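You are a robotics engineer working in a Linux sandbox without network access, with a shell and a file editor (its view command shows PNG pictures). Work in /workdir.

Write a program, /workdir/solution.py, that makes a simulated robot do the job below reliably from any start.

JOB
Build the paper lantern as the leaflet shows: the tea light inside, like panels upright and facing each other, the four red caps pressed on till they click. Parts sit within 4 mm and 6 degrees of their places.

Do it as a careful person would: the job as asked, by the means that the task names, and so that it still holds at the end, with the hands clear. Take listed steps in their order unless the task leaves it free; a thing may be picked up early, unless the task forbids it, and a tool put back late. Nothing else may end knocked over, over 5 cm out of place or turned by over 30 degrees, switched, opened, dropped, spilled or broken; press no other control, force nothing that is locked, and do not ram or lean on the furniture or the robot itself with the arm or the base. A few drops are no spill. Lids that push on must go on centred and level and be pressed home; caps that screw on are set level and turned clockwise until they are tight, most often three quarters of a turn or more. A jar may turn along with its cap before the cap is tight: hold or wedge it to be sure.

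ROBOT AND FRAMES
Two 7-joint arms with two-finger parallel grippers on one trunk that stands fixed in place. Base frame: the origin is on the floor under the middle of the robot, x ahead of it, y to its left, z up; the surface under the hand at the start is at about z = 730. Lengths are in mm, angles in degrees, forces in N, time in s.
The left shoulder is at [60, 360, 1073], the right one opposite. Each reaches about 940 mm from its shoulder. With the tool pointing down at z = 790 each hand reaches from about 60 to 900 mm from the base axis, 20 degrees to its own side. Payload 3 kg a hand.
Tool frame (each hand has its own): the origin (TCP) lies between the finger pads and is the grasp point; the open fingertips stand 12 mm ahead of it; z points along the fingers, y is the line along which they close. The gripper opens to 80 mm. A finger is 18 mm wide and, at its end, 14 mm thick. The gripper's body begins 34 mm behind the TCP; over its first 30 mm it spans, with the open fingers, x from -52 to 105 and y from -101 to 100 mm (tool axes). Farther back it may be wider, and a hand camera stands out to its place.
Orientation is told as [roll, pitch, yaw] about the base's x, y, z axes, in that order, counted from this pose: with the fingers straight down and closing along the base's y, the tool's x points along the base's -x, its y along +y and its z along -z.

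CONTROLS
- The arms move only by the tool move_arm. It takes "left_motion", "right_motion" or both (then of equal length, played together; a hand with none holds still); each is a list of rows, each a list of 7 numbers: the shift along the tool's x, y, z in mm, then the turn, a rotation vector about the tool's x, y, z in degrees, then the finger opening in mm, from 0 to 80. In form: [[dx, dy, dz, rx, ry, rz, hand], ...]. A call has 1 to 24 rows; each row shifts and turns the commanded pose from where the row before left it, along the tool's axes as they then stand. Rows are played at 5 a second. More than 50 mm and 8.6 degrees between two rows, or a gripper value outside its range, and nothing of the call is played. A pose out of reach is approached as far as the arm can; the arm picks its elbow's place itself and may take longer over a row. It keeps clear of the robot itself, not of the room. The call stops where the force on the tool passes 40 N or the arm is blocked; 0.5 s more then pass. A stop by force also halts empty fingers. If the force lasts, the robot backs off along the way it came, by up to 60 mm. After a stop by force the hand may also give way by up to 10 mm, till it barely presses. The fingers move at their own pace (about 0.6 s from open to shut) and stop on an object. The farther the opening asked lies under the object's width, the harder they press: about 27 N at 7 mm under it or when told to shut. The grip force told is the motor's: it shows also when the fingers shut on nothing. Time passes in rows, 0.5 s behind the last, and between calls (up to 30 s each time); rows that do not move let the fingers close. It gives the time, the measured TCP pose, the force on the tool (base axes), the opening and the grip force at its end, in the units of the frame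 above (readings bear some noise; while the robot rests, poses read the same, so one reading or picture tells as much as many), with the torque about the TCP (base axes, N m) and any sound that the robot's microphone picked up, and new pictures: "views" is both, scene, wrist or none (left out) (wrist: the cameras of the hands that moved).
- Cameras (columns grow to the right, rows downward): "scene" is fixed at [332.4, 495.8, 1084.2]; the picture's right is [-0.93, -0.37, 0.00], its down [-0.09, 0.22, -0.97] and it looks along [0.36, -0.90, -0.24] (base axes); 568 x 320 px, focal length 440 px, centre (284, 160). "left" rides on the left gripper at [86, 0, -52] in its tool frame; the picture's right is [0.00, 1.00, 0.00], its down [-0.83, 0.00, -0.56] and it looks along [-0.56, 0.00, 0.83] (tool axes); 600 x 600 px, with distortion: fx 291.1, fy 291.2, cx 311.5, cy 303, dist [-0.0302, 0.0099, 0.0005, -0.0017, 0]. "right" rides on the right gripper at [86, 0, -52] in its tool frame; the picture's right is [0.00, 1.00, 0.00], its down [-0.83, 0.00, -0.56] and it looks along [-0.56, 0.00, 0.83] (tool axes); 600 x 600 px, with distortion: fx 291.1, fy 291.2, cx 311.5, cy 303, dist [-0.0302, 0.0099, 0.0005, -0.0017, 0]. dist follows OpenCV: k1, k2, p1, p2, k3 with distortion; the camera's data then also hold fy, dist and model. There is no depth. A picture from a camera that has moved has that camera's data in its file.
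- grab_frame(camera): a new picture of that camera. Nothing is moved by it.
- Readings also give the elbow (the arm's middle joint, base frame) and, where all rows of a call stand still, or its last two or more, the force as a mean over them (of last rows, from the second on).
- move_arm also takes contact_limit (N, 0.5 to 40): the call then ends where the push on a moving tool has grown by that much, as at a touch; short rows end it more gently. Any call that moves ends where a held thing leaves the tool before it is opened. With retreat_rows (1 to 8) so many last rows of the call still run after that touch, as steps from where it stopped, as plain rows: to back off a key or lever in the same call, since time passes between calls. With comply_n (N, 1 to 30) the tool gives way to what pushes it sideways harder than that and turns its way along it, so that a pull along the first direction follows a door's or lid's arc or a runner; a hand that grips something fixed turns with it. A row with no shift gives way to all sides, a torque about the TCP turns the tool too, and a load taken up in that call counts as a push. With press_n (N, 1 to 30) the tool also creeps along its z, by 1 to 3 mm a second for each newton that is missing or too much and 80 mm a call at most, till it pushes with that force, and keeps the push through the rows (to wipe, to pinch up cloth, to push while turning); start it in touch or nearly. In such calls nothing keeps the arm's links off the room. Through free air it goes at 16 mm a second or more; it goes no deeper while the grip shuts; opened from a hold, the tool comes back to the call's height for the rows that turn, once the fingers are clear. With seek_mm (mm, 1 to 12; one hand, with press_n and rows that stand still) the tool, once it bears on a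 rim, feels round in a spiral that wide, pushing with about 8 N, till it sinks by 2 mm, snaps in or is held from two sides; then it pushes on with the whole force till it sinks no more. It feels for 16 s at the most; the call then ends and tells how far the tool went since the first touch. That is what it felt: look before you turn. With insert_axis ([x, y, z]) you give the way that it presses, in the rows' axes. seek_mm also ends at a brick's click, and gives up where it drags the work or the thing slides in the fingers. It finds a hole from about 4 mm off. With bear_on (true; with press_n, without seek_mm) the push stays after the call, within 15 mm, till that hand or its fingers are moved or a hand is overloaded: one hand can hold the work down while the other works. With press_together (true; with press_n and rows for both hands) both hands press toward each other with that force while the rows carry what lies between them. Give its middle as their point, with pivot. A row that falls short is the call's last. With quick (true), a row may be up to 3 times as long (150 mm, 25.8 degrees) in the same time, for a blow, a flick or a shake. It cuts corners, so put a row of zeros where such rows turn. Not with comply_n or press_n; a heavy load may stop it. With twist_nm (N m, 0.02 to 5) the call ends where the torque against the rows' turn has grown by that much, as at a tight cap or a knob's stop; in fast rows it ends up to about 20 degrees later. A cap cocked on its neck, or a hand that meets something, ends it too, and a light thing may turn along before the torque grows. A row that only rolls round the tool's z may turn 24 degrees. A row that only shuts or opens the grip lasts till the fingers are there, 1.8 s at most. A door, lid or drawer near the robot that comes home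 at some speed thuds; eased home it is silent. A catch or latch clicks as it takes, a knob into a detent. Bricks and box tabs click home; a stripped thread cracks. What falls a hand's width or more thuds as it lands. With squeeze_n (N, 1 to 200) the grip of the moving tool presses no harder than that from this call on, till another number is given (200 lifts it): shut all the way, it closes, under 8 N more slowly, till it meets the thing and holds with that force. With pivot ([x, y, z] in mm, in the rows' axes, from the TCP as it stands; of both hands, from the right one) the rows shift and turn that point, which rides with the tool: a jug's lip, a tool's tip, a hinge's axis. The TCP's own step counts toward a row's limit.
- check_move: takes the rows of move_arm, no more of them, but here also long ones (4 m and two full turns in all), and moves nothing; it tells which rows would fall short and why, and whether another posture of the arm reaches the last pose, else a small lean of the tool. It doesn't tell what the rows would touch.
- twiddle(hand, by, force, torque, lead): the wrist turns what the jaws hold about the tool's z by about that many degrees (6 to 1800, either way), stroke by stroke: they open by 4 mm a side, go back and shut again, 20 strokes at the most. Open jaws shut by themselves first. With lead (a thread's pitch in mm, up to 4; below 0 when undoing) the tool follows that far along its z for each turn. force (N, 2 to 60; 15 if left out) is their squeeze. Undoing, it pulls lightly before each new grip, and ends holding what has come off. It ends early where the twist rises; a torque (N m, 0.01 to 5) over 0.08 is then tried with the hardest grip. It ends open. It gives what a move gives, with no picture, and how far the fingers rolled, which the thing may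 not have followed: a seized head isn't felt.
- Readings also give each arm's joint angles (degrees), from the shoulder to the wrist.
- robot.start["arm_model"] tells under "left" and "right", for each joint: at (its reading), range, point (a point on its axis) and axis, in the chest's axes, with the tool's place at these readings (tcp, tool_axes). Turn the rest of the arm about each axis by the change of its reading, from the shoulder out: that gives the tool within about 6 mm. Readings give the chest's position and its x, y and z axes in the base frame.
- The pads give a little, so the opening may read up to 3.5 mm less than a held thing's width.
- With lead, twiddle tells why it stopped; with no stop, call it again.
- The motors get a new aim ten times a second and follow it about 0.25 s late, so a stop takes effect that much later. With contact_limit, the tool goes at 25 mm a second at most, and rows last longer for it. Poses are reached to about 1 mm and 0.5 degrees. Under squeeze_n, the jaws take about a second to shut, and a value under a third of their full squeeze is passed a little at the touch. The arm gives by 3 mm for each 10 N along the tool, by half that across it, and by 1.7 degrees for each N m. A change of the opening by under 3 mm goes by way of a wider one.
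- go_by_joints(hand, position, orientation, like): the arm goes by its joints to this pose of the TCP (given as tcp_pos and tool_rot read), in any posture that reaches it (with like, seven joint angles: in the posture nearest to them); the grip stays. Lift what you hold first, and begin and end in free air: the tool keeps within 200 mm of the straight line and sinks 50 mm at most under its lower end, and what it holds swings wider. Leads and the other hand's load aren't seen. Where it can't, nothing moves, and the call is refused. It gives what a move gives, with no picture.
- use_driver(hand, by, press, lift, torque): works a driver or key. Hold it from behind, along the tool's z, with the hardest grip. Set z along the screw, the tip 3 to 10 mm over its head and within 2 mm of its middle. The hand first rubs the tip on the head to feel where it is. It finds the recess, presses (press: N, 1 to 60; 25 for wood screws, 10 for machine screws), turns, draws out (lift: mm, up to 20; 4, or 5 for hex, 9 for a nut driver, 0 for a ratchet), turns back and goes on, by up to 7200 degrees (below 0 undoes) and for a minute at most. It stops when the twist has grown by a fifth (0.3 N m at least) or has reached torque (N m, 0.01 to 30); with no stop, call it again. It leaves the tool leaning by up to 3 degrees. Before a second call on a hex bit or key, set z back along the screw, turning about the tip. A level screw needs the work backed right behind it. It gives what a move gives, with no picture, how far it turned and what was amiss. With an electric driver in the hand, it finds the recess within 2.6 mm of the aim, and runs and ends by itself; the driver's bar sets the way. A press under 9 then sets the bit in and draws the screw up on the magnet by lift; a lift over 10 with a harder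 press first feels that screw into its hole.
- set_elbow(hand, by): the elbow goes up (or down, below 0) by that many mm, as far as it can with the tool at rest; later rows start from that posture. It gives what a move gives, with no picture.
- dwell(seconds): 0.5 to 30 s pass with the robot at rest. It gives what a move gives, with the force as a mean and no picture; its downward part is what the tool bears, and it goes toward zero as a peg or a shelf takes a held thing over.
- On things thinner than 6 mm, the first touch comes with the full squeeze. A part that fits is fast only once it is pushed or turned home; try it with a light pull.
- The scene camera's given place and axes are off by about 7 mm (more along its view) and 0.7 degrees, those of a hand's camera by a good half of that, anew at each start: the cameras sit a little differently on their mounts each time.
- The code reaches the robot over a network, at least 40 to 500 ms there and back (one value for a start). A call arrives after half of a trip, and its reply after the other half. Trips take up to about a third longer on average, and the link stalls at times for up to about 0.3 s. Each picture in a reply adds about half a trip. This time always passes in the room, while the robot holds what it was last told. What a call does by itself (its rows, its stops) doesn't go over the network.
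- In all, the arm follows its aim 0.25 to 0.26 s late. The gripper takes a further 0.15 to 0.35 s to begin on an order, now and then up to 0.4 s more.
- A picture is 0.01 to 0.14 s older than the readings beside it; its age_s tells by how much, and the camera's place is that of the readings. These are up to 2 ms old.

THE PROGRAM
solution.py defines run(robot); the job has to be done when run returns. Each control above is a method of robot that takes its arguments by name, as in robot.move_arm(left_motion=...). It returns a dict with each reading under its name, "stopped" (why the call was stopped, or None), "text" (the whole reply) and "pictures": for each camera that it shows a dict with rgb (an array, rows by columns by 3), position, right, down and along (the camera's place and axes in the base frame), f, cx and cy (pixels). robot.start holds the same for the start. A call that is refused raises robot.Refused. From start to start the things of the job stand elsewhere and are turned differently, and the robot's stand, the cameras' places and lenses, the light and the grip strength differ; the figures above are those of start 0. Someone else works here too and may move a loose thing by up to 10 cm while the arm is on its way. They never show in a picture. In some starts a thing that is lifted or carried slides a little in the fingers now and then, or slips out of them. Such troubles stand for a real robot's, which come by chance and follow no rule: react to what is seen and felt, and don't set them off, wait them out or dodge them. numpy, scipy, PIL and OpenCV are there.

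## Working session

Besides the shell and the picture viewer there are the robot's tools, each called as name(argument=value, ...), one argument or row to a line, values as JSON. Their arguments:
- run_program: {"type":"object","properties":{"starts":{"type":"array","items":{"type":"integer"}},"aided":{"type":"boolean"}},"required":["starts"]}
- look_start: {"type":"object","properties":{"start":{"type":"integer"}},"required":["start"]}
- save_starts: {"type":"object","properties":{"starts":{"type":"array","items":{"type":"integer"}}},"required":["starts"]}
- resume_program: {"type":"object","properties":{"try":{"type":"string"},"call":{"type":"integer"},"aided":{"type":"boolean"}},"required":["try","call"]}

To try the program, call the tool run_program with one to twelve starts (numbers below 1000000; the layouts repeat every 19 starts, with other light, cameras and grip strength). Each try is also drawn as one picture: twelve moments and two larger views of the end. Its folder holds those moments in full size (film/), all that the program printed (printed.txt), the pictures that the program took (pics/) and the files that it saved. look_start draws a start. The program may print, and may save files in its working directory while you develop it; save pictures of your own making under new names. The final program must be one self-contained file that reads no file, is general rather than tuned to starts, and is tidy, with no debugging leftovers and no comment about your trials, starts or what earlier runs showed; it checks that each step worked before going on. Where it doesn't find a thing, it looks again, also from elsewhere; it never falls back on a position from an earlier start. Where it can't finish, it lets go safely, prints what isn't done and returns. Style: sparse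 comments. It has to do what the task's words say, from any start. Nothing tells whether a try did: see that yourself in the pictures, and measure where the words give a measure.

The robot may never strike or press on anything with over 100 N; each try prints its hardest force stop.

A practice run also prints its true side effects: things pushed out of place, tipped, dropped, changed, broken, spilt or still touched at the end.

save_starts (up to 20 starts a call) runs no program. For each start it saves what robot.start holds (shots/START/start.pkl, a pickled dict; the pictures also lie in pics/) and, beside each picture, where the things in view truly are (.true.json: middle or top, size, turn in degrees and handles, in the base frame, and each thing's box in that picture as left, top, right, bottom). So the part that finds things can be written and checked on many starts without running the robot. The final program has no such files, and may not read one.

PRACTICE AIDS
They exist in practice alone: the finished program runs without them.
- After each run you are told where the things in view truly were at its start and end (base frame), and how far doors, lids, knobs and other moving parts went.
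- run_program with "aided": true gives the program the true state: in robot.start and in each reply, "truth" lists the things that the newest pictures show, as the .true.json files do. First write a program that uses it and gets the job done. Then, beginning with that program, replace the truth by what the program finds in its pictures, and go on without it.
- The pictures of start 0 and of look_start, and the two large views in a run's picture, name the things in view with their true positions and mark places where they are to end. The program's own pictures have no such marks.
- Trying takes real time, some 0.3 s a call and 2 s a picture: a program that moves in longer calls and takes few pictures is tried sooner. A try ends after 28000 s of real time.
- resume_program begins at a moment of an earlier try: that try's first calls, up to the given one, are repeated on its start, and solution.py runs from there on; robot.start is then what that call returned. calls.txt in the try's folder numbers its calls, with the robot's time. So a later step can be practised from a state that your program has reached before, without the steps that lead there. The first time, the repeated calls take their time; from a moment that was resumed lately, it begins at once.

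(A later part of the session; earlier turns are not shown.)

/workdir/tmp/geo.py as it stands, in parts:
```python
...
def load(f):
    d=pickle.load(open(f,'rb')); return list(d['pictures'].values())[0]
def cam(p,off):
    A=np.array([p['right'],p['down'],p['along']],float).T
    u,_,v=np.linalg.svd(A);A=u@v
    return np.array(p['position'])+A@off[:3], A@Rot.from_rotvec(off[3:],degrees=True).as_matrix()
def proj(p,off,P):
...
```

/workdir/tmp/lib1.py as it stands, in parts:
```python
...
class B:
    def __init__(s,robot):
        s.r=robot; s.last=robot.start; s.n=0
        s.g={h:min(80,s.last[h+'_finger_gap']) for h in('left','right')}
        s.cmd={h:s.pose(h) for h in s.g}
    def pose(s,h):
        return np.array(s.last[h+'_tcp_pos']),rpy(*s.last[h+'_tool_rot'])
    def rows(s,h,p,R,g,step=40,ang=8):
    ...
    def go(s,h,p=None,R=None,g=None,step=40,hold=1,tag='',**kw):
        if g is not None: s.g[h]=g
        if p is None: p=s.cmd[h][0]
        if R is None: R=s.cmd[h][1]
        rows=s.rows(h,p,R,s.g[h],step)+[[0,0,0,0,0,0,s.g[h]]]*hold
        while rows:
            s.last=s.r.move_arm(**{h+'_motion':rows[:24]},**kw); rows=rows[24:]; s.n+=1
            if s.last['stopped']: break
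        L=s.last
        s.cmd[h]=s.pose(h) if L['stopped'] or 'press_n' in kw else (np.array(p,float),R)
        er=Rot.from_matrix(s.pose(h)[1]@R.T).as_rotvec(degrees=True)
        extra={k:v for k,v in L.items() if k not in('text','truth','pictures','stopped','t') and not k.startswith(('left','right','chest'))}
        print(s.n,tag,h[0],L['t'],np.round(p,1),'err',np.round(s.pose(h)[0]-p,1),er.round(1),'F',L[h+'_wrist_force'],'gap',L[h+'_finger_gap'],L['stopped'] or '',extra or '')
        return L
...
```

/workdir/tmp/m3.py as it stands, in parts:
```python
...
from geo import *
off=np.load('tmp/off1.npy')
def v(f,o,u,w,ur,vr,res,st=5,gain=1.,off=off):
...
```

View /workdir/tmp/a.png

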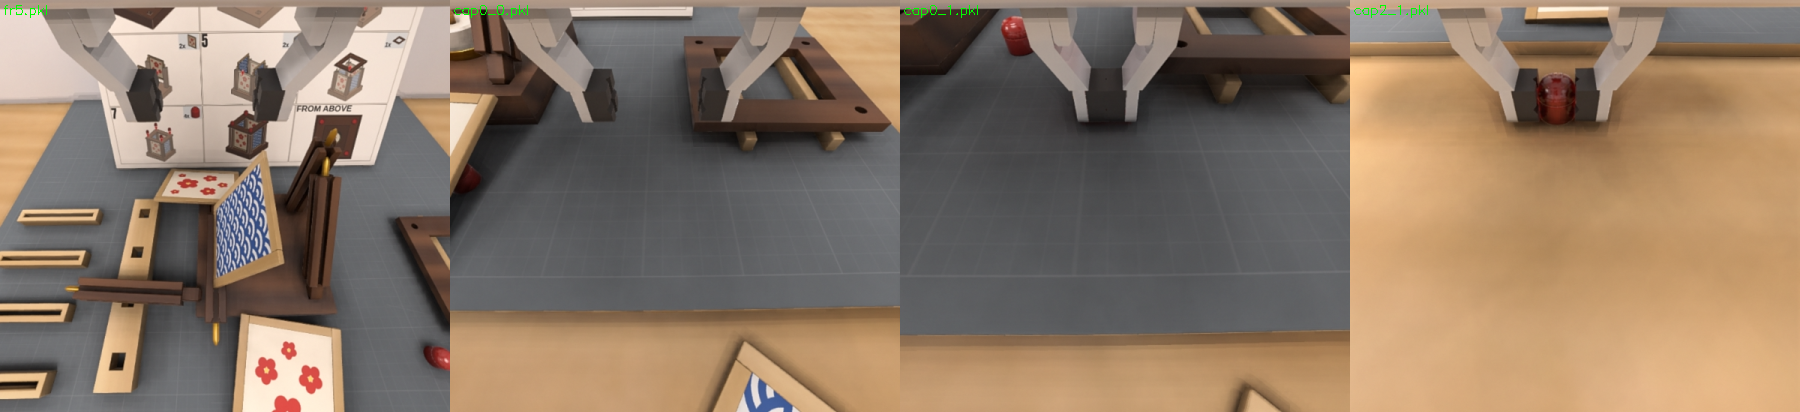

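```bash
mkdir -p /workdir/src; cd /workdir; cat > src/a_geom.py <<'E'
"""Builds the paper lantern: tea light, posts, blossom panels, wave panels, top frame, caps.

Poses are 4x4 matrices in the robot's base frame, in mm and degrees. Each part is found
by fitting an edge model of it to the hand cameras' pictures, before and after each move.
"""
import copy
import itertools
import math

import cv2
import numpy as np
from scipy.ndimage import gaussian_filter1d
from scipy.optimize import least_squares
from scipy.spatial.transform import Rotation

UP = np.array([0.0, 0.0, 1.0])
CORNERS = ((1, -1), (1, 1), (-1, -1), (-1, 1))

PITCH = 52.0
BASE_HALF, BASE_HEIGHT = 72.0, 26.0
POST_BODY, TENON, PIN = 110.0, 20.0, 17.0
PANEL_HALF, PANEL_HEIGHT = 47.0, 109.0
FRAME_HALF, FRAME_INNER, FRAME_THICK = 66.0, 40.0, 8.0
BOARD_THICK = 9.0


class Trouble(Exception):
    """A step did not work out."""


# ---------------------------------------------------------------- geometry

def at(x=0.0, y=0.0, z=0.0):
    T = np.eye(4)
    T[:3, 3] = x, y, z
    return T


def spin(vector):
    T = np.eye(4)
    T[:3, :3] = cv2.Rodrigues(np.radians(np.asarray(vector, float)))[0]
    return T


def rx(a):
    return spin((a, 0, 0))


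def ry(a):
    return spin((0, a, 0))


def rz(a):
    return spin((0, 0, a))


def inv(T):
    out = np.eye(4)
    out[:3, :3] = T[:3, :3].T
    out[:3, 3] = -T[:3, :3].T @ T[:3, 3]
    return out


def carry(T, points):
    return np.asarray(points, float) @ T[:3, :3].T + T[:3, 3]


def step(x):
    return at(*x[:3]) @ spin(x[3:6])


def turn_of(T):
    return Rotation.from_matrix(T[:3, :3]).as_rotvec(degrees=True)


def norm(v):
    return float(np.linalg.norm(v))


def unit(v):
    v = np.asarray(v, float)
    return v / (np.linalg.norm(v, axis=-1, keepdims=True) + 1e-12)


def wrap(a, period=360.0):
    return (a + period / 2) % period - period / 2


def heading(v):
    return math.degrees(math.atan2(v[1], v[0]))


def lean(T):
    return math.degrees(math.acos(np.clip(T[2, 2], -1, 1)))


def span(limit, pace):
    n = int(round(limit / pace))
    return np.arange(-n, n + 1) * float(pace)


def down(yaw=0.0, tilt=0.0):
    """Fingers down. The camera rides toward yaw + 180; a positive tilt raises it."""
    return rz(yaw) @ ry(180 + tilt)


def box(x, y, z, T=None):
    lo, hi = np.array([x, y, z], float).T
    middle = at(*(lo + hi) / 2)
    return (middle if T is None else T @ middle), np.abs(hi - lo) / 2


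def moved(T, boxes):
    return [(T @ B, half) for B, half in boxes]


def clearance(points, boxes):
    """Least distance from the points to the boxes, below zero inside one."""
    least = 1e3
    middle = points.mean(0)
    radius = np.linalg.norm(points - middle, axis=1).max()
    for B, half in boxes:
        if norm(np.maximum(np.abs((middle - B[:3, 3]) @ B[:3, :3]) - half, 0)) - radius > least:
            continue
        q = np.abs((points - B[:3, 3]) @ B[:3, :3]) - half
        d = np.linalg.norm(np.maximum(q, 0), axis=1) + np.minimum(q.max(1), 0)
        least = min(least, d.min())
    return least


def hidden(eye, points, boxes, grow=0.0, short=0.0):
    """Which points lie behind or in a box as seen from the eye, ignoring the last `short` mm."""
    out = np.zeros(len(points), bool)
    end = 1 - short / np.linalg.norm(points - eye, axis=1)
    for B, half in boxes:
        o = (eye - B[:3, 3]) @ B[:3, :3]
        d = (points - eye) @ B[:3, :3]
        d = np.where(np.abs(d) < 1e-9, 1e-9, d)
        a, b = (-half - grow - o) / d, (half + grow - o) / d
        near, far = np.minimum(a, b).max(1), np.maximum(a, b).min(1)
        out |= (near < far) & (far > 0) & (near < end)
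    return out


def skin(boxes, pace):
    points = []
    for B, half in boxes:
        axes = [np.linspace(-h, h, int(math.ceil(2 * h / pace)) + 1) for h in half]
        grid = np.stack(np.meshgrid(*axes), -1).reshape(-1, 3)
        points.append(carry(B, grid[(np.abs(grid) >= half - 1e-6).any(1)]))
    return np.vstack(points)


def finger_boxes(gap):
    out = []
    for s in (-1, 1):
        g = gap / 2
        out += [box((-9, 9), (s * g, s * (g + 14)), (-5, 12)),
                box((-10, 10), (s * (g + 8), s * (g + 20)), (-14, -5)),
                box((-11, 11), (s * (g + 11), s * (g + 26)), (-34, -14))]
    return out


PALM = [box((-21, 21), (-101, 101), (-60, -34)), box((-28, 28), (-101, 101), (-125, -60)),
        box((-52, -28), (-17, 17), (-85, -45))]
HAND = PALM + [box((-13, 13), (-18, 18), (-25, 0), at(86, 0, -52) @ ry(-34)),
               box((28, 80), (-7, 7), (-96, -64)),
               box((-44, 44), (-44, 44), (-260, -125)),
               box((-28, 28), (-90, 90), (-150, -125))]
HAND_SKIN = skin(HAND, 8.0)
E
cat > src/b_models.py <<'E'


# ---------------------------------------------------------------- the parts

class Shape:
    """Points on a part's edges, each with its direction and the two faces that meet there."""

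    def __init__(self, solids, middle):
        self.solids, self.middle = solids, np.array(middle, float)
        self.screens = []
        self.rows = []

    def edge(self, a, b, n1, n2, pace=4.0, drawn=False):
        """A drawn edge shows whenever a face of it does, any other only as an outline."""
        a, b = np.array(a, float), np.array(b, float)
        count = max(1, int(round(norm(b - a) / pace)))
        for s in (np.arange(count) + 0.5) / count:
            self.rows.append([*(a + s * (b - a)), *unit(b - a), *unit(n1), *unit(n2), drawn])

    def square(self, a, b, n1, n2, pace=4.0, drawn=False, turns=(0, 90, 180, 270), centre=(0, 0, 0)):
        for angle in turns:
            R = rz(angle)[:3, :3]
            self.edge(R @ a + centre, R @ b + centre, R @ n1, R @ n2, pace, drawn)

    def lathe(self, profile, pace, drawn=(), facets=32):
        """A round body from (radius, height) pairs, bottom to top."""
        def point(i, angle):
            return (profile[i][0] * math.cos(angle), profile[i][0] * math.sin(angle), profile[i][1])

        def normal(i, angle):
            if i < 0 or i >= len(profile) - 1:
                return UP if i >= 0 else -UP
            dr, dz = np.subtract(profile[i + 1], profile[i])
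            return (dz * math.cos(angle), dz * math.sin(angle), -dr)

        half = math.pi / facets
        for a, i in itertools.product(np.arange(facets) * 2 * half, range(len(profile))):
            self.edge(point(i, a - half), point(i, a + half), normal(i - 1, a), normal(i, a), pace, i in drawn)
            if i < len(profile) - 1:
                self.edge(point(i, a), point(i + 1, a), normal(i, a - half), normal(i, a + half), pace)

    def done(self):
        rows = np.array(self.rows)
        self.points, self.along, self.n1, self.n2 = (rows[:, i:i + 3] for i in (0, 3, 6, 9))
        self.drawn = rows[:, 12] > 0
        self.skin = skin(self.solids, 8.0)
        return self


def make_base():
    w = BASE_HALF
    s = Shape([box((-w, w), (-w, w), (-BASE_HEIGHT, 0)), box((-24, 24), (-24, 24), (0, 7))], (0, 0, 0))
    s.square((w, 3 - w, 0), (w, w - 3, 0), (1, 0, 0), UP, 7.0)
    for sx, sy in CORNERS:
        s.square((6.15, -4.5, 0), (6.15, 4.5, 0), UP, UP, 2.0, True, centre=(sx * PITCH, sy * PITCH, 0))
    return s.done()


def make_post():
    top = POST_BODY
    s = Shape([box((-10, 10), (-10, 10), (0, top)), box((-3, 3), (-3, 3), (top, top + PIN)),
               box((-5.6, 5.6), (-5.6, 5.6), (-TENON, 0))], (0, 0, 55))
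    s.screens = s.solids[:1]
    X = (1, 0, 0)
    s.square((10, 10, 2), (10, 10, top - 2), X, (0, 1, 0), 7.0)
    s.square((5.6, 5.6, 4 - TENON), (5.6, 5.6, -2), X, (0, 1, 0), 3.0)
    for side in (-1, 1):
        s.square((10, 2.6 * side, 3), (10, 2.6 * side, top - 8), X, X, 12.0, True)
        s.square((10, 5.4 * side, top), (10, 9.4 * side, top), X, UP, 1.0, True)
        s.square((10, 3.4 * side, 0), (10, 9.2 * side, 0), X, -UP, 0.8)
    s.lathe([(3, top + 3), (3, top + PIN - 4), (1, top + PIN)], 1.2, facets=16)
    return s.done()


def make_panel():
    w, h = PANEL_HALF, PANEL_HEIGHT
    s = Shape([box((-w, w), (-2, 2), (0, h))], (0, 0, h / 2))
    X, Y = np.eye(3)[:2]
    for side in (-1, 1):
        both = dict(turns=(0, 180))
        s.square((w, 2 * side, 2), (w, 2 * side, h - 2), X, side * Y, 5.0, **both)
        s.square((2 - w, 2, h * (side > 0)), (w - 2, 2, h * (side > 0)), Y, side * UP, 5.0, **both)
        s.square((w, -1.2, h * (side > 0)), (w, 1.2, h * (side > 0)), X, side * UP, 0.4, **both)
    return s.done()


def make_frame():
    w, i, h = FRAME_HALF, FRAME_INNER, FRAME_THICK
    bars = [box((i, w), (-w, w), (0, h), rz(a)) for a in (0, 90, 180, 270)]
    s = Shape(bars, (0, 0, h / 2))
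    s.screens = bars
    for z, face in ((0, -UP), (h, UP)):
        s.square((w, 3 - w, z), (w, w - 3, z), (1, 0, 0), face, 7.0)
        s.square((i, 3 - i, z), (i, i - 3, z), (-1, 0, 0), face, 7.0)
    for sx, sy in CORNERS:
        s.square((3.8, -0.5, h), (3.8, 0.5, h), UP, UP, 1.0, True, range(0, 360, 30), (sx * PITCH, sy * PITCH, 0))
    return s.done()


def make_light():
    s = Shape([box((-18, 18), (-18, 18), (0, 18)), box((-4, 4), (-4, 4), (18, 36))], (0, 0, 9))
    s.screens = [box((-17, 17), (-7, 7), (0, 18), rz(a)) for a in (0, 45, 90, 135)]
    s.lathe([(19, 0), (19, 16.5), (17.7, 18)], 2.5)
    s.lathe([(2.2, 19.5), (3.9, 23), (4.2, 26), (3.2, 31), (0.8, 35.7)], 2.5, facets=12)
    return s.done()


def make_cap():
    s = Shape([box((-9, 9), (-9, 9), (0, 18))], (0, 0, 9))
    s.lathe([(9, 0), (9, 12), (8.2, 15), (6, 17), (2.5, 18)], 1.5)
    return s.done()


SHAPES = dict(base=make_base(), post=make_post(), panel=make_panel(), frame=make_frame(),
              light=make_light(), cap=make_cap())
E
cat > src/c_vision.py <<'E'


# ---------------------------------------------------------------- vision

def camera_pose(picture):
    u, _, v = np.linalg.svd(np.array([picture["right"], picture["down"], picture["along"]], float).T)
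    T = at(*picture["position"])
    T[:3, :3] = u @ v
    return T


def sample(image, uv):
    flat = uv.reshape(-1, 2).astype(np.float32)
    count = len(flat)
    flat = np.pad(flat, ((0, -count % 1024), (0, 0))).reshape(-1, 1024, 2)
    out = cv2.remap(image, flat, None, cv2.INTER_LINEAR, borderMode=cv2.BORDER_CONSTANT)
    return out.reshape(-1, *image.shape[2:])[:count].reshape(*uv.shape[:-1], *image.shape[2:])


class View:
    """A picture, its camera's pose and the solids that block its sight."""

    def __init__(self, picture, offset, blocks):
        self.rgb = np.ascontiguousarray(picture["rgb"][..., :3], np.float32)
        self.told = camera_pose(picture)
        self.eye = self.told @ offset
        self.focal = np.array([picture["f"], picture.get("fy", picture["f"])], float)
        self.centre = np.array([picture["cx"], picture["cy"]], float)
        self.dist = np.array(picture.get("dist", np.zeros(5)), float)
        self.blocks = blocks
        self.tensors = {}

    def within(self, frame, blocks=()):
        """The same picture told in another frame, with more things in the way."""
        other = copy.copy(self)
        other.eye = inv(frame) @ self.eye
        other.blocks = moved(inv(frame), self.blocks + list(blocks))
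        return other

    def project(self, points):
        q = (points - self.eye[:3, 3]) @ self.eye[:3, :3]
        depth = np.maximum(q[..., 2], 1e-3)
        x, y = np.clip(q[..., 0] / depth, -1.9, 1.9), np.clip(q[..., 1] / depth, -1.9, 1.9)
        k1, k2, p1, p2, k3 = self.dist
        r2 = x * x + y * y
        g = 1 + r2 * (k1 + r2 * (k2 + r2 * k3))
        bent = np.stack([x * g + 2 * p1 * x * y + p2 * (r2 + 2 * x * x),
                         y * g + 2 * p2 * x * y + p1 * (r2 + 2 * y * y)], -1)
        return bent * self.focal + self.centre

    def rays(self, uv):
        K = np.array([[self.focal[0], 0, self.centre[0]], [0, self.focal[1], self.centre[1]], [0, 0, 1]])
        flat = cv2.undistortPoints(np.array(uv, float).reshape(-1, 1, 2), K, self.dist).reshape(-1, 2)
        return unit(np.c_[flat, np.ones(len(flat))] @ self.eye[:3, :3].T)

    def on_level(self, uv, z):
        d = self.rays(uv)
        return self.eye[:3, 3] + d * ((z - self.eye[2, 3]) / np.minimum(d[:, 2], -1e-3))[:, None]

    def sees(self, points, grow=0.7, short=2.5):
        uv = self.project(points)
        inside = (uv > 4).all(1) & (uv < np.array(self.rgb.shape[1::-1]) - 5).all(1)
        ahead = (points - self.eye[:3, 3]) @ self.eye[:3, 2] > 15
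        return inside & ahead & ~hidden(self.eye[:3, 3], points, self.blocks, grow, short)

    def tensor(self, blur):
        """Squared colour gradients relative to the brightness, as xx, xy, yy."""
        if blur not in self.tensors:
            soft = cv2.GaussianBlur(self.rgb, (0, 0), 0.8)
            level = soft.mean(2, keepdims=True) + 40
            gx, gy = (cv2.Sobel(soft, -1, a, 1 - a) / (8 * level) for a in (1, 0))
            J = np.dstack([(gx * gx).sum(2), (gx * gy).sum(2), (gy * gy).sum(2)])
            J /= (J[..., :1] + J[..., 2:]) + 0.04 ** 2
            self.tensors[blur] = cv2.GaussianBlur(J, (0, 0), blur)
        return self.tensors[blur]


def outline(shape, T, view):
    """Indices of the edge points that show in the view."""
    eye = carry(inv(T), view.eye[:3, 3])
    to_eye = unit(eye - shape.points)
    a, b = (to_eye * shape.n1).sum(1), (to_eye * shape.n2).sum(1)
    index = np.flatnonzero((a * b < 0) | (shape.drawn & (np.minimum(a, b) > 0.12)))
    points = shape.points[index]
    return index[view.sees(carry(T, points)) & ~hidden(eye, points, shape.screens, -0.2, 0.5)]


def normals(view, points, along):
    uv = view.project(points)
    t = unit(view.project(points + 0.2 * along) - uv)
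    return uv, np.stack([t[..., 1], -t[..., 0]], -1)


def match(shape, T, view, reach):
    """For each shown edge point, the nearest strong picture edge across it."""
    index = outline(shape, T, view)
    if not len(index):
        return index, np.zeros((0, 2)), np.zeros((0, 2)), 0
    uv, n = normals(view, carry(T, shape.points[index]), shape.along[index] @ T[:3, :3].T)
    s = span(reach + 3, 0.5)
    line = uv[:, None] + n[:, None] * s[:, None]
    t = n[:, None, ::-1] * (1, -1)
    colour = sum(sample(view.rgb, line + k * t) for k in (-0.8, 0, 0.8)) / 3
    slope = np.linalg.norm(gaussian_filter1d(colour, 1.3, axis=1, order=1), axis=2) * 2
    left, mid, right = slope[:, 4:-6], slope[:, 5:-5], slope[:, 6:-4]
    strength = mid / (colour.mean(2)[:, 5:-5] + 40)
    peak = (mid >= left) & (mid > right) & (strength > 0.025)
    worth = peak * np.sqrt(strength) * np.exp(-0.5 * (s[5:-5] / reach) ** 2)
    pick = np.arange(len(uv)), worth.argmax(1)
    shift = s[5:-5][pick[1]] + 0.25 * (left - right)[pick] / np.minimum((left - 2 * mid + right)[pick], -1e-6)
    found = worth[pick] > 0
    return index[found], (uv + n * shift[:, None])[found], n[found], len(index)


def misfit(shape, T, view, matches):
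    index, uv, n, _ = matches
    return ((view.project(carry(T, shape.points[index])) - uv) * n).sum(1)


def agreement(shape, T, views):
    """The share of the shown edge points that lie on a picture edge, and their number."""
    hits = shown = 0
    for view in views:
        matches = match(shape, T, view, 1.5)
        hits += np.exp(-0.5 * (misfit(shape, T, view, matches) / 0.8) ** 2).sum()
        shown += matches[3]
    return hits / max(shown, 25), shown


def refine(shape, T, views, pivot, spread, reaches=(3.5, 2.5, 1.5, 1.5)):
    """Fits the pose by steps in the pivot's axes, each held back by its spread (0 locks it)."""
    spread = np.array(spread, float)
    free = np.flatnonzero(spread)
    rest = inv(pivot) @ T
    x = np.zeros(6)
    for reach in reaches:
        matched = [match(shape, pivot @ step(x) @ rest, view, reach) for view in views]

        def errors(x):
            T = pivot @ step(x) @ rest
            return np.concatenate([misfit(shape, T, v, m) for v, m in zip(views, matched)])

        for _ in range(3):
            r = errors(x)
            J = np.stack([(errors(x + 0.01 * np.eye(6)[i]) - r) / 0.01 for i in free], 1)
            w = 1 / (1 + (r / (0.35 * reach)) ** 2) ** 2
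            prior = 1 / spread[free] ** 2
            x[free] -= np.linalg.solve(J.T @ (J * w[:, None]) + np.diag(prior), J.T @ (w * r) + prior * x[free])
    return pivot @ step(x) @ rest


def scores(shape, T, views, poses, blur):
    """How well picture edges run along the outline at each pose near T."""
    total, count = np.zeros(len(poses)), 0
    for view in views:
        index = outline(shape, T, view)
        index = index[::1 + len(index) // 130]
        if not len(index):
            continue
        count += len(index)
        for i in range(0, len(poses), 1500):
            R = poses[i:i + 1500, :3, :3].transpose(0, 2, 1)
            uv, n = normals(view, shape.points[index] @ R + poses[i:i + 1500, None, :3, 3], shape.along[index] @ R)
            J = sample(view.tensor(blur), uv)
            across = J[..., 0] * n[..., 0] ** 2 + 2 * J[..., 1] * n[..., 0] * n[..., 1] + J[..., 2] * n[..., 1] ** 2
            total[i:i + 1500] += (2 * across - J[..., 0] - J[..., 2]).sum(1)
    return total / max(count, 25)


def locate(shape, T, views, pivot, grid, spread, tries=5):
    """Searches a grid of steps {axis: values} round T, then fits. Gives pose and agreement."""
    steps = np.zeros((int(np.prod([len(v) for v in grid.values()])), 6))
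    steps[:, list(grid)] = list(itertools.product(*grid.values()))
    moves = np.tile(np.eye(4), (len(steps), 1, 1))
    moves[:, :3, :3] = Rotation.from_rotvec(steps[:, 3:], degrees=True).as_matrix()
    moves[:, :3, 3] = steps[:, :3]
    poses = pivot @ moves @ inv(pivot) @ T
    pace = np.ones(6)
    for axis, values in grid.items():
        pace[axis] = values[1] - values[0] if len(values) > 1 else 1
    pixels = max(v.focal[0] / norm(carry(T, shape.middle) - v.eye[:3, 3]) for v in views) * pace[min(grid)]
    score = scores(shape, T, views, poses, float(np.clip(round(pixels * 0.8) / 2, 0.5, 3)))
    best = (T, 0.0)
    for _ in range(tries):
        i = score.argmax()
        if score[i] <= 0:
            break
        score[(np.abs(steps - steps[i]) <= 2.1 * pace).all(1)] = -1
        fitted = refine(shape, poses[i], views, pivot @ at(*steps[i, :3]), spread)
        quality = agreement(shape, fitted, views)[0]
        if quality > best[1]:
            best = (fitted, quality)
    return best
E
cat > tmp/dev.py <<'E'
import sys,glob,pickle,json,time
src=''.join(open(f).read() for f in sorted(glob.glob('/workdir/src/[a-y]_*.py')))
exec(compile(src,'sol','exec'),globals())
np.set_printoptions(precision=2,suppress=True,linewidth=160)
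MOUNT={}
def toolpose(st,h):
    T=at(*st[h+'_tcp_pos']); T[:3,:3]=Rotation.from_euler('xyz',st[h+'_tool_rot'],degrees=True).as_matrix()@np.diag([-1.,1,-1]); return T
def oldview(f,off=np.eye(4),blocks=()):
    d=pickle.load(open(f,'rb')); h,p=list(d['pictures'].items())[0]
    if 'state' in d:
        tool=toolpose(d['state'],h); gap=d['state'][h+'_finger_gap']
    else:
        tool=camera_pose(p)@inv(at(86.9,0,-52.1)@ry(-34.2)@rz(90)); gap=80
    v=View(p,off,moved(tool,finger_boxes(gap)+PALM)+list(blocks)); v.tool=tool; v.truth=d.get('truth'); return v
def draw(view,items,half=None,sc=2,label='',size=None):
    im=view.rgb[:,:,::-1].astype(np.uint8); UV=[]
    for sh,T in items:
        UV.append(view.project(carry(T,sh.points[outline(sh,T,view)])))
    A=np.vstack(UV) if sum(map(len,UV)) else np.array([[0,0],[599,599]])
    c=(A.min(0)+A.max(0))/2
    if half is None: half=(A.max(0)-A.min(0)).max()/2+15
    if size: sc=size/(2*half)
    n=size or int(2*half*sc)
    M=np.array([[-sc,0,n/2+sc*c[0]],[0,-sc,n/2+sc*c[1]]])
    im=cv2.warpAffine(im,M,(n,n),flags=cv2.INTER_CUBIC); im=(255*(im/255.)**.75).astype(np.uint8)
    for uv in UV:
        for q in uv@M[:,:2].T+M[:,2]: cv2.circle(im,(int(q[0]*16),int(q[1]*16)),14,(0,255,0),-1,cv2.LINE_AA,4)
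    cv2.putText(im,label,(3,14),0,.45,(0,255,255),1)
    return im
def sheet(ims,cols,out='/workdir/tmp/a.png'):
    H=max(i.shape[0] for i in ims);W=max(i.shape[1] for i in ims)
    ims=[np.pad(i,((0,H-i.shape[0]),(0,W-i.shape[1]),(0,0))) for i in ims]
    while len(ims)%cols: ims.append(ims[0]*0)
    cv2.imwrite(out,np.vstack([np.hstack(ims[i:i+cols]) for i in range(0,len(ims),cols)]))
def six(T): return np.r_[T[:3,3],turn_of(T)]
E
cat > tmp/t1.py <<'E'
exec(open('/workdir/tmp/dev.py').read())
off=step(np.load('tmp/off1.npy')); R='runs/004_start1/'
ims=[]
def inhand(name,kind,G,grid,spread=(8,.5,8,.7,8,1.5)):
    v=oldview(R+name+'.pkl',off); v=v.within(v.tool); t=time.time()
    T,q=locate(SHAPES[kind],G,[v],np.eye(4),grid,spread)
    print(name,six(T@inv(G)),round(q,2),round(time.time()-t,2)); return v,T
g={0:span(10,1),2:span(10,1),4:span(10,1)}
for k in range(4):
    for j in (1,2,3):
        v,T=inhand(f'post{k}_{j}','post',at(0,0,98)@ry(180),g)
        if k==0 and j>1: ims.append(draw(v,[(SHAPES['post'],T)],size=600))
for k in range(4):
    for j in (1,2,3):
        v,T=inhand(f'pan{k}_{j}','panel',at(0,0,99)@ry(180),g)
        if k==0 and j==3: ims.append(draw(v,[(SHAPES['panel'],T)],size=600))
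for j in (1,2,3):
    v,T=inhand(f'tea{j}','light',at(0,0,12)@ry(180),{0:span(10,1),2:span(10,1),4:span(12,4)},(8,.5,8,.7,8,0))
    if j==2: ims.append(draw(v,[(SHAPES['light'],T)],size=600))
for j in (1,2,3):
    v,T=inhand(f'cap2_{j}','cap',at(0,0,14)@ry(180),{0:span(10,1),2:span(10,1),4:span(12,4)},(8,.5,8,.7,8,0))
    if j<3: ims.append(draw(v,[(SHAPES['cap'],T)],size=600))
sheet(ims,3)
E
python3 tmp/t1.py
```

```text
post0_1 [ 0.36  0.68 -0.48  0.63 -0.18 -0.06] 0.87 0.27
post0_2 [-0.07  0.9  -0.2   0.51 -0.2   0.05] 0.84 0.22
post0_3 [-0.5   0.99 -0.36  0.45  0.42 -0.01] 0.87 0.23
post1_1 [-1.83  0.85 -0.76  0.27 -0.09  0.08] 0.87 0.22
post1_2 [-2.35  0.66 -0.32  0.15  0.07 -0.31] 0.83 0.21
post1_3 [-2.35  0.72 -0.61  0.23  0.33  0.11] 0.89 0.22
post2_1 [ 1.4   0.65 -1.64 -0.46  0.14  0.05] 0.87 0.22
post2_2 [ 7.25  0.41 -1.6  -0.72 -3.8  -0.62] 0.56 0.22
post2_3 [ 3.58  0.88  0.16 -0.32 -1.18  0.26] 0.75 0.23
post3_1 [-1.19  0.7  -3.99 -0.63 -0.03  0.17] 0.91 0.22
post3_2 [-1.45  0.77 -3.77 -0.49 -0.16  0.27] 0.87 0.21
post3_3 [-0.83  0.87 -5.46  0.02  1.01  0.3 ] 0.85 0.21
pan0_1 [-3.12  0.07  2.6   0.59 -0.82  0.07] 0.84 0.15
pan0_2 [-1.52  0.04  1.32  0.07 -0.17 -0.05] 0.97 0.15
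pan0_3 [-3.32  0.08  1.5  -0.28 -2.33  0.14] 0.89 0.15
pan1_1 [-1.02 -0.07  2.68 -0.05 -0.33  0.11] 0.83 0.15
pan1_2 [-2.89 -0.12  4.87  0.22  1.76  0.12] 0.9 0.15
pan1_3 [-1.33  0.02  5.63  0.11  0.52 -0.1 ] 0.92 0.15
pan2_1 [ 2.32  0.09 -0.74  0.05  1.67 -0.13] 0.84 0.14
pan2_2 [ 0.38 -0.05  1.   -0.02  0.31  0.01] 0.96 0.14
pan2_3 [ 0.03  0.65  0.9  -0.02  0.57  0.03] 0.93 0.14
pan3_1 [-1.48  0.03 -2.87  0.04  1.52 -0.12] 0.81 0.15
pan3_2 [-2.88  0.13 -0.98  0.09  0.5  -0.02] 0.96 0.15
pan3_3 [ 2.29  0.31 -8.06 -0.35 -1.7   0.01] 0.89 0.15
tea1 [-0.47  0.27 -2.72 -0.21 -0.72  0.  ] 0.53 0.09
tea2 [ 0.18 -0.15 -2.87 -0.25 -0.99  0.  ] 0.51 0.09
tea3 [ -3.52  -0.25   0.21  -0.02 -10.1    0.  ] 0.53 0.09
cap2_1 [-3.95  0.56 -1.1  -0.13  4.91 -0.  ] 0.75 0.08
cap2_2 [-5.62  0.67  0.59 -0.16 -2.29  0.  ] 0.77 0.08
cap2_3 [  0.79   0.56  -2.84  -0.11 -13.67   0.01] 0.8 0.08
```

View /workdir/tmp/a.png

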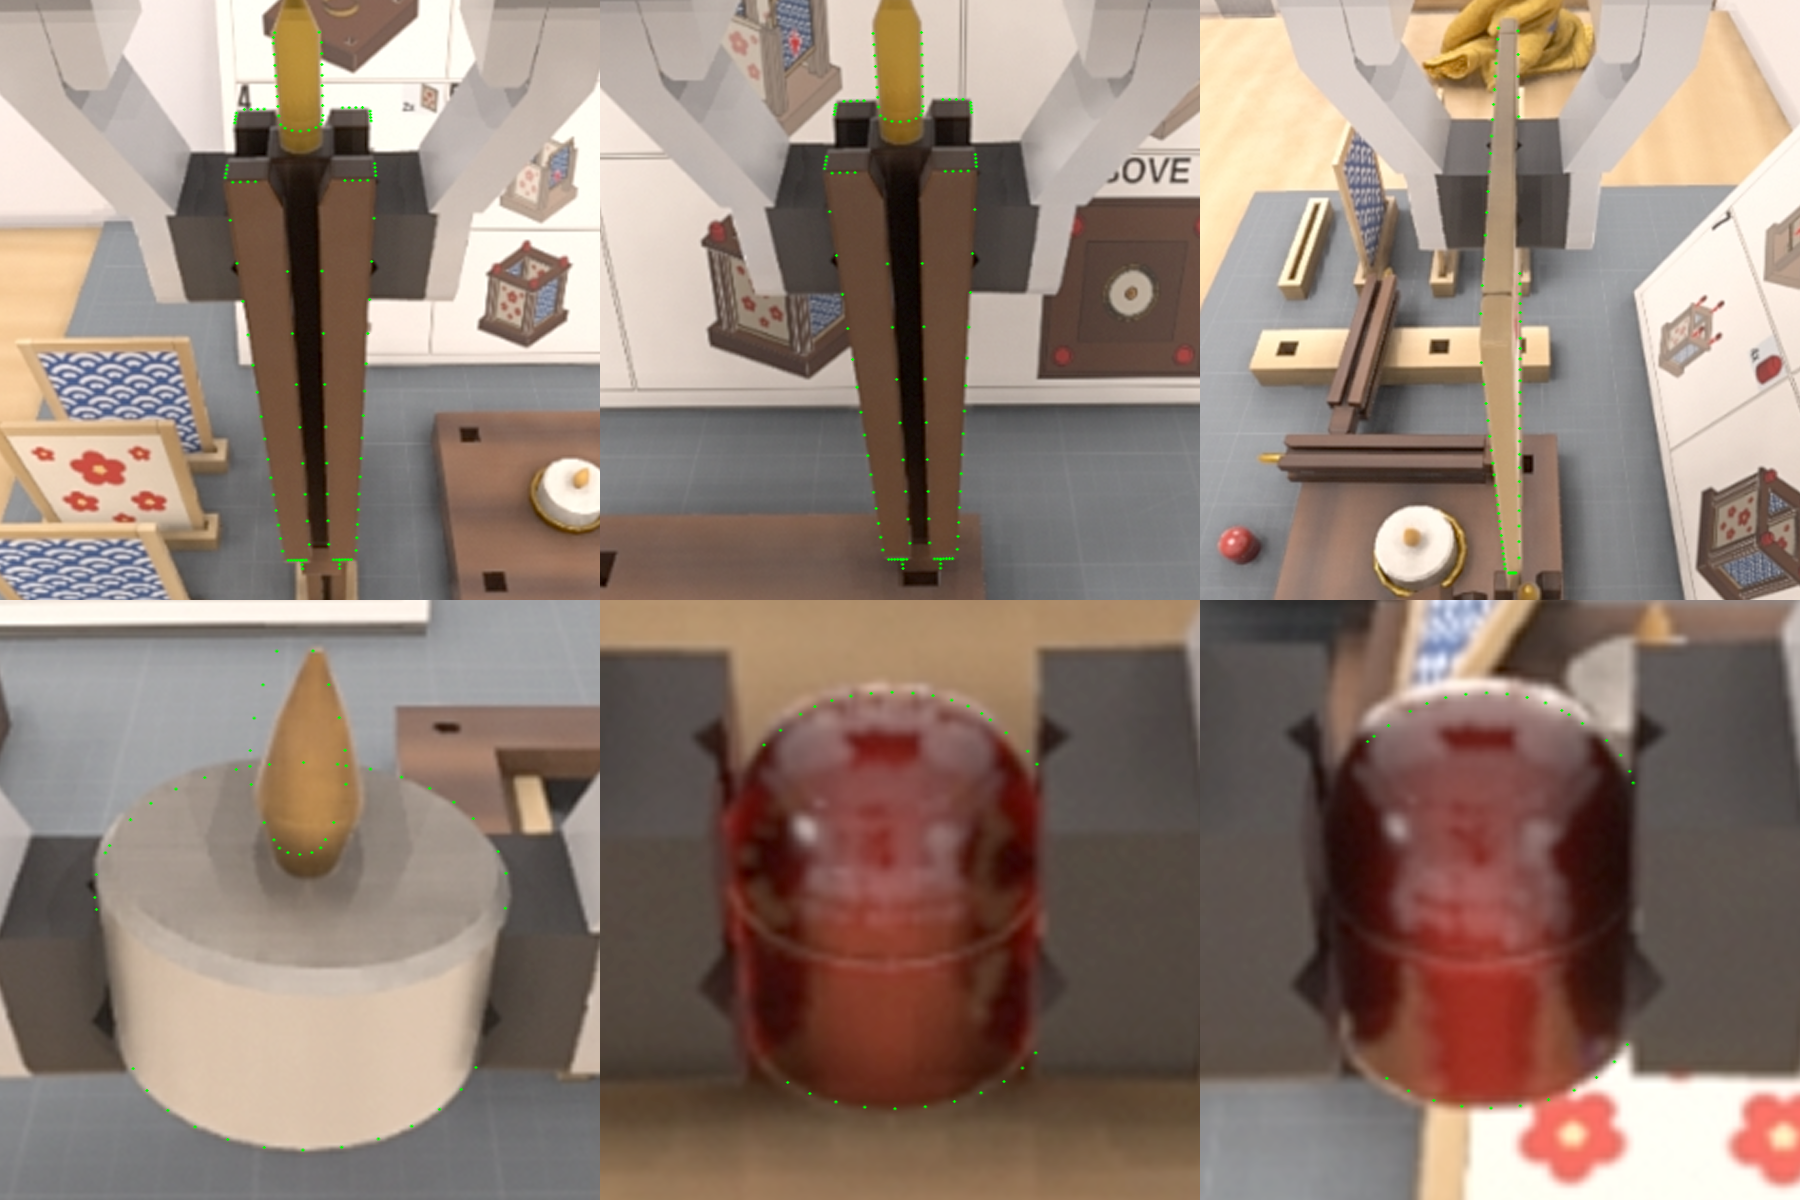

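```bash
cd /workdir && ls -la . src tmp runs && cat src/a_geom.py
```

```text
.:
total 40
drwxr-xr-x  8 agent agent 4096 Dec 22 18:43 .
drwxr-xr-x 22 root  root  4096 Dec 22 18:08 ..
drwxr-xr-x  2 agent agent 4096 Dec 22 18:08 pics
drwxr-xr-x 11 agent agent 4096 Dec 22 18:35 runs
drwxr-xr-x 21 agent agent 4096 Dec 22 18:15 shots
-rw-r--r--  1 agent agent 5211 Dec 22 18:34 solution.py
drwxr-xr-x  2 agent agent 4096 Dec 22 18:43 src
drwxr-xr-x  3 agent agent 4096 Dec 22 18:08 start0
drwxr-xr-x  2 agent agent 4096 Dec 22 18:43 tmp

runs:
total 44
drwxr-xr-x 11 agent agent 4096 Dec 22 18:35 .
drwxr-xr-x  8 agent agent 4096 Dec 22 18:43 ..
drwxr-xr-x  4 agent agent 4096 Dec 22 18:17 002_start1
drwxr-xr-x  4 agent agent 4096 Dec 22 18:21 003_start1
drwxr-xr-x  4 agent agent 4096 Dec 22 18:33 004_start1
drwxr-xr-x  4 agent agent 4096 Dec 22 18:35 005_start0
drwxr-xr-x  4 agent agent 4096 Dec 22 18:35 005_start10
drwxr-xr-x  4 agent agent 4096 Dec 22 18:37 005_start2
drwxr-xr-x  4 agent agent 4096 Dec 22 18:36 005_start3
drwxr-xr-x  4 agent agent 4096 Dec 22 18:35 005_start5
drwxr-xr-x  4 agent agent 4096 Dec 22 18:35 005_start7

src:
total 36
drwxr-xr-x 2 agent agent 4096 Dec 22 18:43 .
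drwxr-xr-x 8 agent agent 4096 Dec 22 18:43 ..
-rw-r--r-- 1 agent agent 4639 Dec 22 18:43 a_geom.py
-rw-r--r-- 1 agent agent 4951 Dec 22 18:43 b_models.py
-rw-r--r-- 1 agent agent 8699 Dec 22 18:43 c_vision.py

tmp:
total 4820
drwxr-xr-x 2 agent agent    4096 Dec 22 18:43 .
drwxr-xr-x 8 agent agent    4096 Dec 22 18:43 ..
-rw-r--r-- 1 agent agent 2162089 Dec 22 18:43 a.png
-rw-r--r-- 1 agent agent 2718526 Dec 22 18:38 b.png
-rw-r--r-- 1 agent agent    2634 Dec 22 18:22 cal1.py
-rw-r--r-- 1 agent agent    1920 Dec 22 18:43 dev.py
-rw-r--r-- 1 agent agent    2028 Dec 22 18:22 geo.py
-rw-r--r-- 1 agent agent    1513 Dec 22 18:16 lib0.py
-rw-r--r-- 1 agent agent    2108 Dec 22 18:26 lib1.py
-rw-r--r-- 1 agent agent     636 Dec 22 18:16 list.py
-rw-r--r-- 1 agent agent     567 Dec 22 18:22 m2.py
-rw-r--r-- 1 agent agent    1568 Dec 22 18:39 m3.py
-rw-r--r-- 1 agent agent     969 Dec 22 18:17 mont.py
-rw-r--r-- 1 agent agent     176 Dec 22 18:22 off1.npy
-rw-r--r-- 1 agent agent    1157 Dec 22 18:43 t1.py
"""Builds the paper lantern: tea light, posts, blossom panels, wave panels, top frame, caps.

Poses are 4x4 matrices in the robot's base frame, in mm and degrees. Each part is found
by fitting an edge model of it to the hand cameras' pictures, before and after each move.
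"""
import copy
import itertools
import math

import cv2
import numpy as np
from scipy.ndimage import gaussian_filter1d
from scipy.optimize import least_squares
from scipy.spatial.transform import Rotation

UP = np.array([0.0, 0.0, 1.0])
CORNERS = ((1, -1), (1, 1), (-1, -1), (-1, 1))

PITCH = 52.0
BASE_HALF, BASE_HEIGHT = 72.0, 26.0
POST_BODY, TENON, PIN = 110.0, 20.0, 17.0
PANEL_HALF, PANEL_HEIGHT = 47.0, 109.0
FRAME_HALF, FRAME_INNER, FRAME_THICK = 66.0, 40.0, 8.0
BOARD_THICK = 9.0


class Trouble(Exception):
    """A step did not work out."""


# ---------------------------------------------------------------- geometry

def at(x=0.0, y=0.0, z=0.0):
    T = np.eye(4)
    T[:3, 3] = x, y, z
    return T


def spin(vector):
    T = np.eye(4)
    T[:3, :3] = cv2.Rodrigues(np.radians(np.asarray(vector, float)))[0]
    return T


def rx(a):
    return spin((a, 0, 0))


def ry(a):
    return spin((0, a, 0))


def rz(a):
    return spin((0, 0, a))


def inv(T):
    out = np.eye(4)
    out[:3, :3] = T[:3, :3].T
    out[:3, 3] = -T[:3, :3].T @ T[:3, 3]
    return out


def carry(T, points):
    return np.asarray(points, float) @ T[:3, :3].T + T[:3, 3]


def step(x):
    return at(*x[:3]) @ spin(x[3:6])


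def turn_of(T):
    return Rotation.from_matrix(T[:3, :3]).as_rotvec(degrees=True)


def norm(v):
    return float(np.linalg.norm(v))


def unit(v):
    v = np.asarray(v, float)
    return v / (np.linalg.norm(v, axis=-1, keepdims=True) + 1e-12)


def wrap(a, period=360.0):
    return (a + period / 2) % period - period / 2


def heading(v):
    return math.degrees(math.atan2(v[1], v[0]))


def lean(T):
    return math.degrees(math.acos(np.clip(T[2, 2], -1, 1)))


def span(limit, pace):
    n = int(round(limit / pace))
    return np.arange(-n, n + 1) * float(pace)


def down(yaw=0.0, tilt=0.0):
    """Fingers down. The camera rides toward yaw + 180; a positive tilt raises it."""
    return rz(yaw) @ ry(180 + tilt)


def box(x, y, z, T=None):
    lo, hi = np.array([x, y, z], float).T
    middle = at(*(lo + hi) / 2)
    return (middle if T is None else T @ middle), np.abs(hi - lo) / 2


def moved(T, boxes):
    return [(T @ B, half) for B, half in boxes]


def clearance(points, boxes):
    """Least distance from the points to the boxes, below zero inside one."""
    least = 1e3
    middle = points.mean(0)
    radius = np.linalg.norm(points - middle, axis=1).max()
    for B, half in boxes:
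        if norm(np.maximum(np.abs((middle - B[:3, 3]) @ B[:3, :3]) - half, 0)) - radius > least:
            continue
        q = np.abs((points - B[:3, 3]) @ B[:3, :3]) - half
        d = np.linalg.norm(np.maximum(q, 0), axis=1) + np.minimum(q.max(1), 0)
        least = min(least, d.min())
    return least


def hidden(eye, points, boxes, grow=0.0, short=0.0):
    """Which points lie behind or in a box as seen from the eye, ignoring the last `short` mm."""
    out = np.zeros(len(points), bool)
    end = 1 - short / np.linalg.norm(points - eye, axis=1)
    for B, half in boxes:
        o = (eye - B[:3, 3]) @ B[:3, :3]
        d = (points - eye) @ B[:3, :3]
        d = np.where(np.abs(d) < 1e-9, 1e-9, d)
        a, b = (-half - grow - o) / d, (half + grow - o) / d
        near, far = np.minimum(a, b).max(1), np.maximum(a, b).min(1)
        out |= (near < far) & (far > 0) & (near < end)
    return out


def skin(boxes, pace):
    points = []
    for B, half in boxes:
        axes = [np.linspace(-h, h, int(math.ceil(2 * h / pace)) + 1) for h in half]
        grid = np.stack(np.meshgrid(*axes), -1).reshape(-1, 3)
        points.append(carry(B, grid[(np.abs(grid) >= half - 1e-6).any(1)]))
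    return np.vstack(points)


def finger_boxes(gap):
    out = []
    for s in (-1, 1):
        g = gap / 2
        out += [box((-9, 9), (s * g, s * (g + 14)), (-5, 12)),
                box((-10, 10), (s * (g + 8), s * (g + 20)), (-14, -5)),
                box((-11, 11), (s * (g + 11), s * (g + 26)), (-34, -14))]
    return out


PALM = [box((-21, 21), (-101, 101), (-60, -34)), box((-28, 28), (-101, 101), (-125, -60)),
        box((-52, -28), (-17, 17), (-85, -45))]
HAND = PALM + [box((-13, 13), (-18, 18), (-25, 0), at(86, 0, -52) @ ry(-34)),
               box((28, 80), (-7, 7), (-96, -64)),
               box((-44, 44), (-44, 44), (-260, -125)),
               box((-28, 28), (-90, 90), (-150, -125))]
HAND_SKIN = skin(HAND, 8.0)
```

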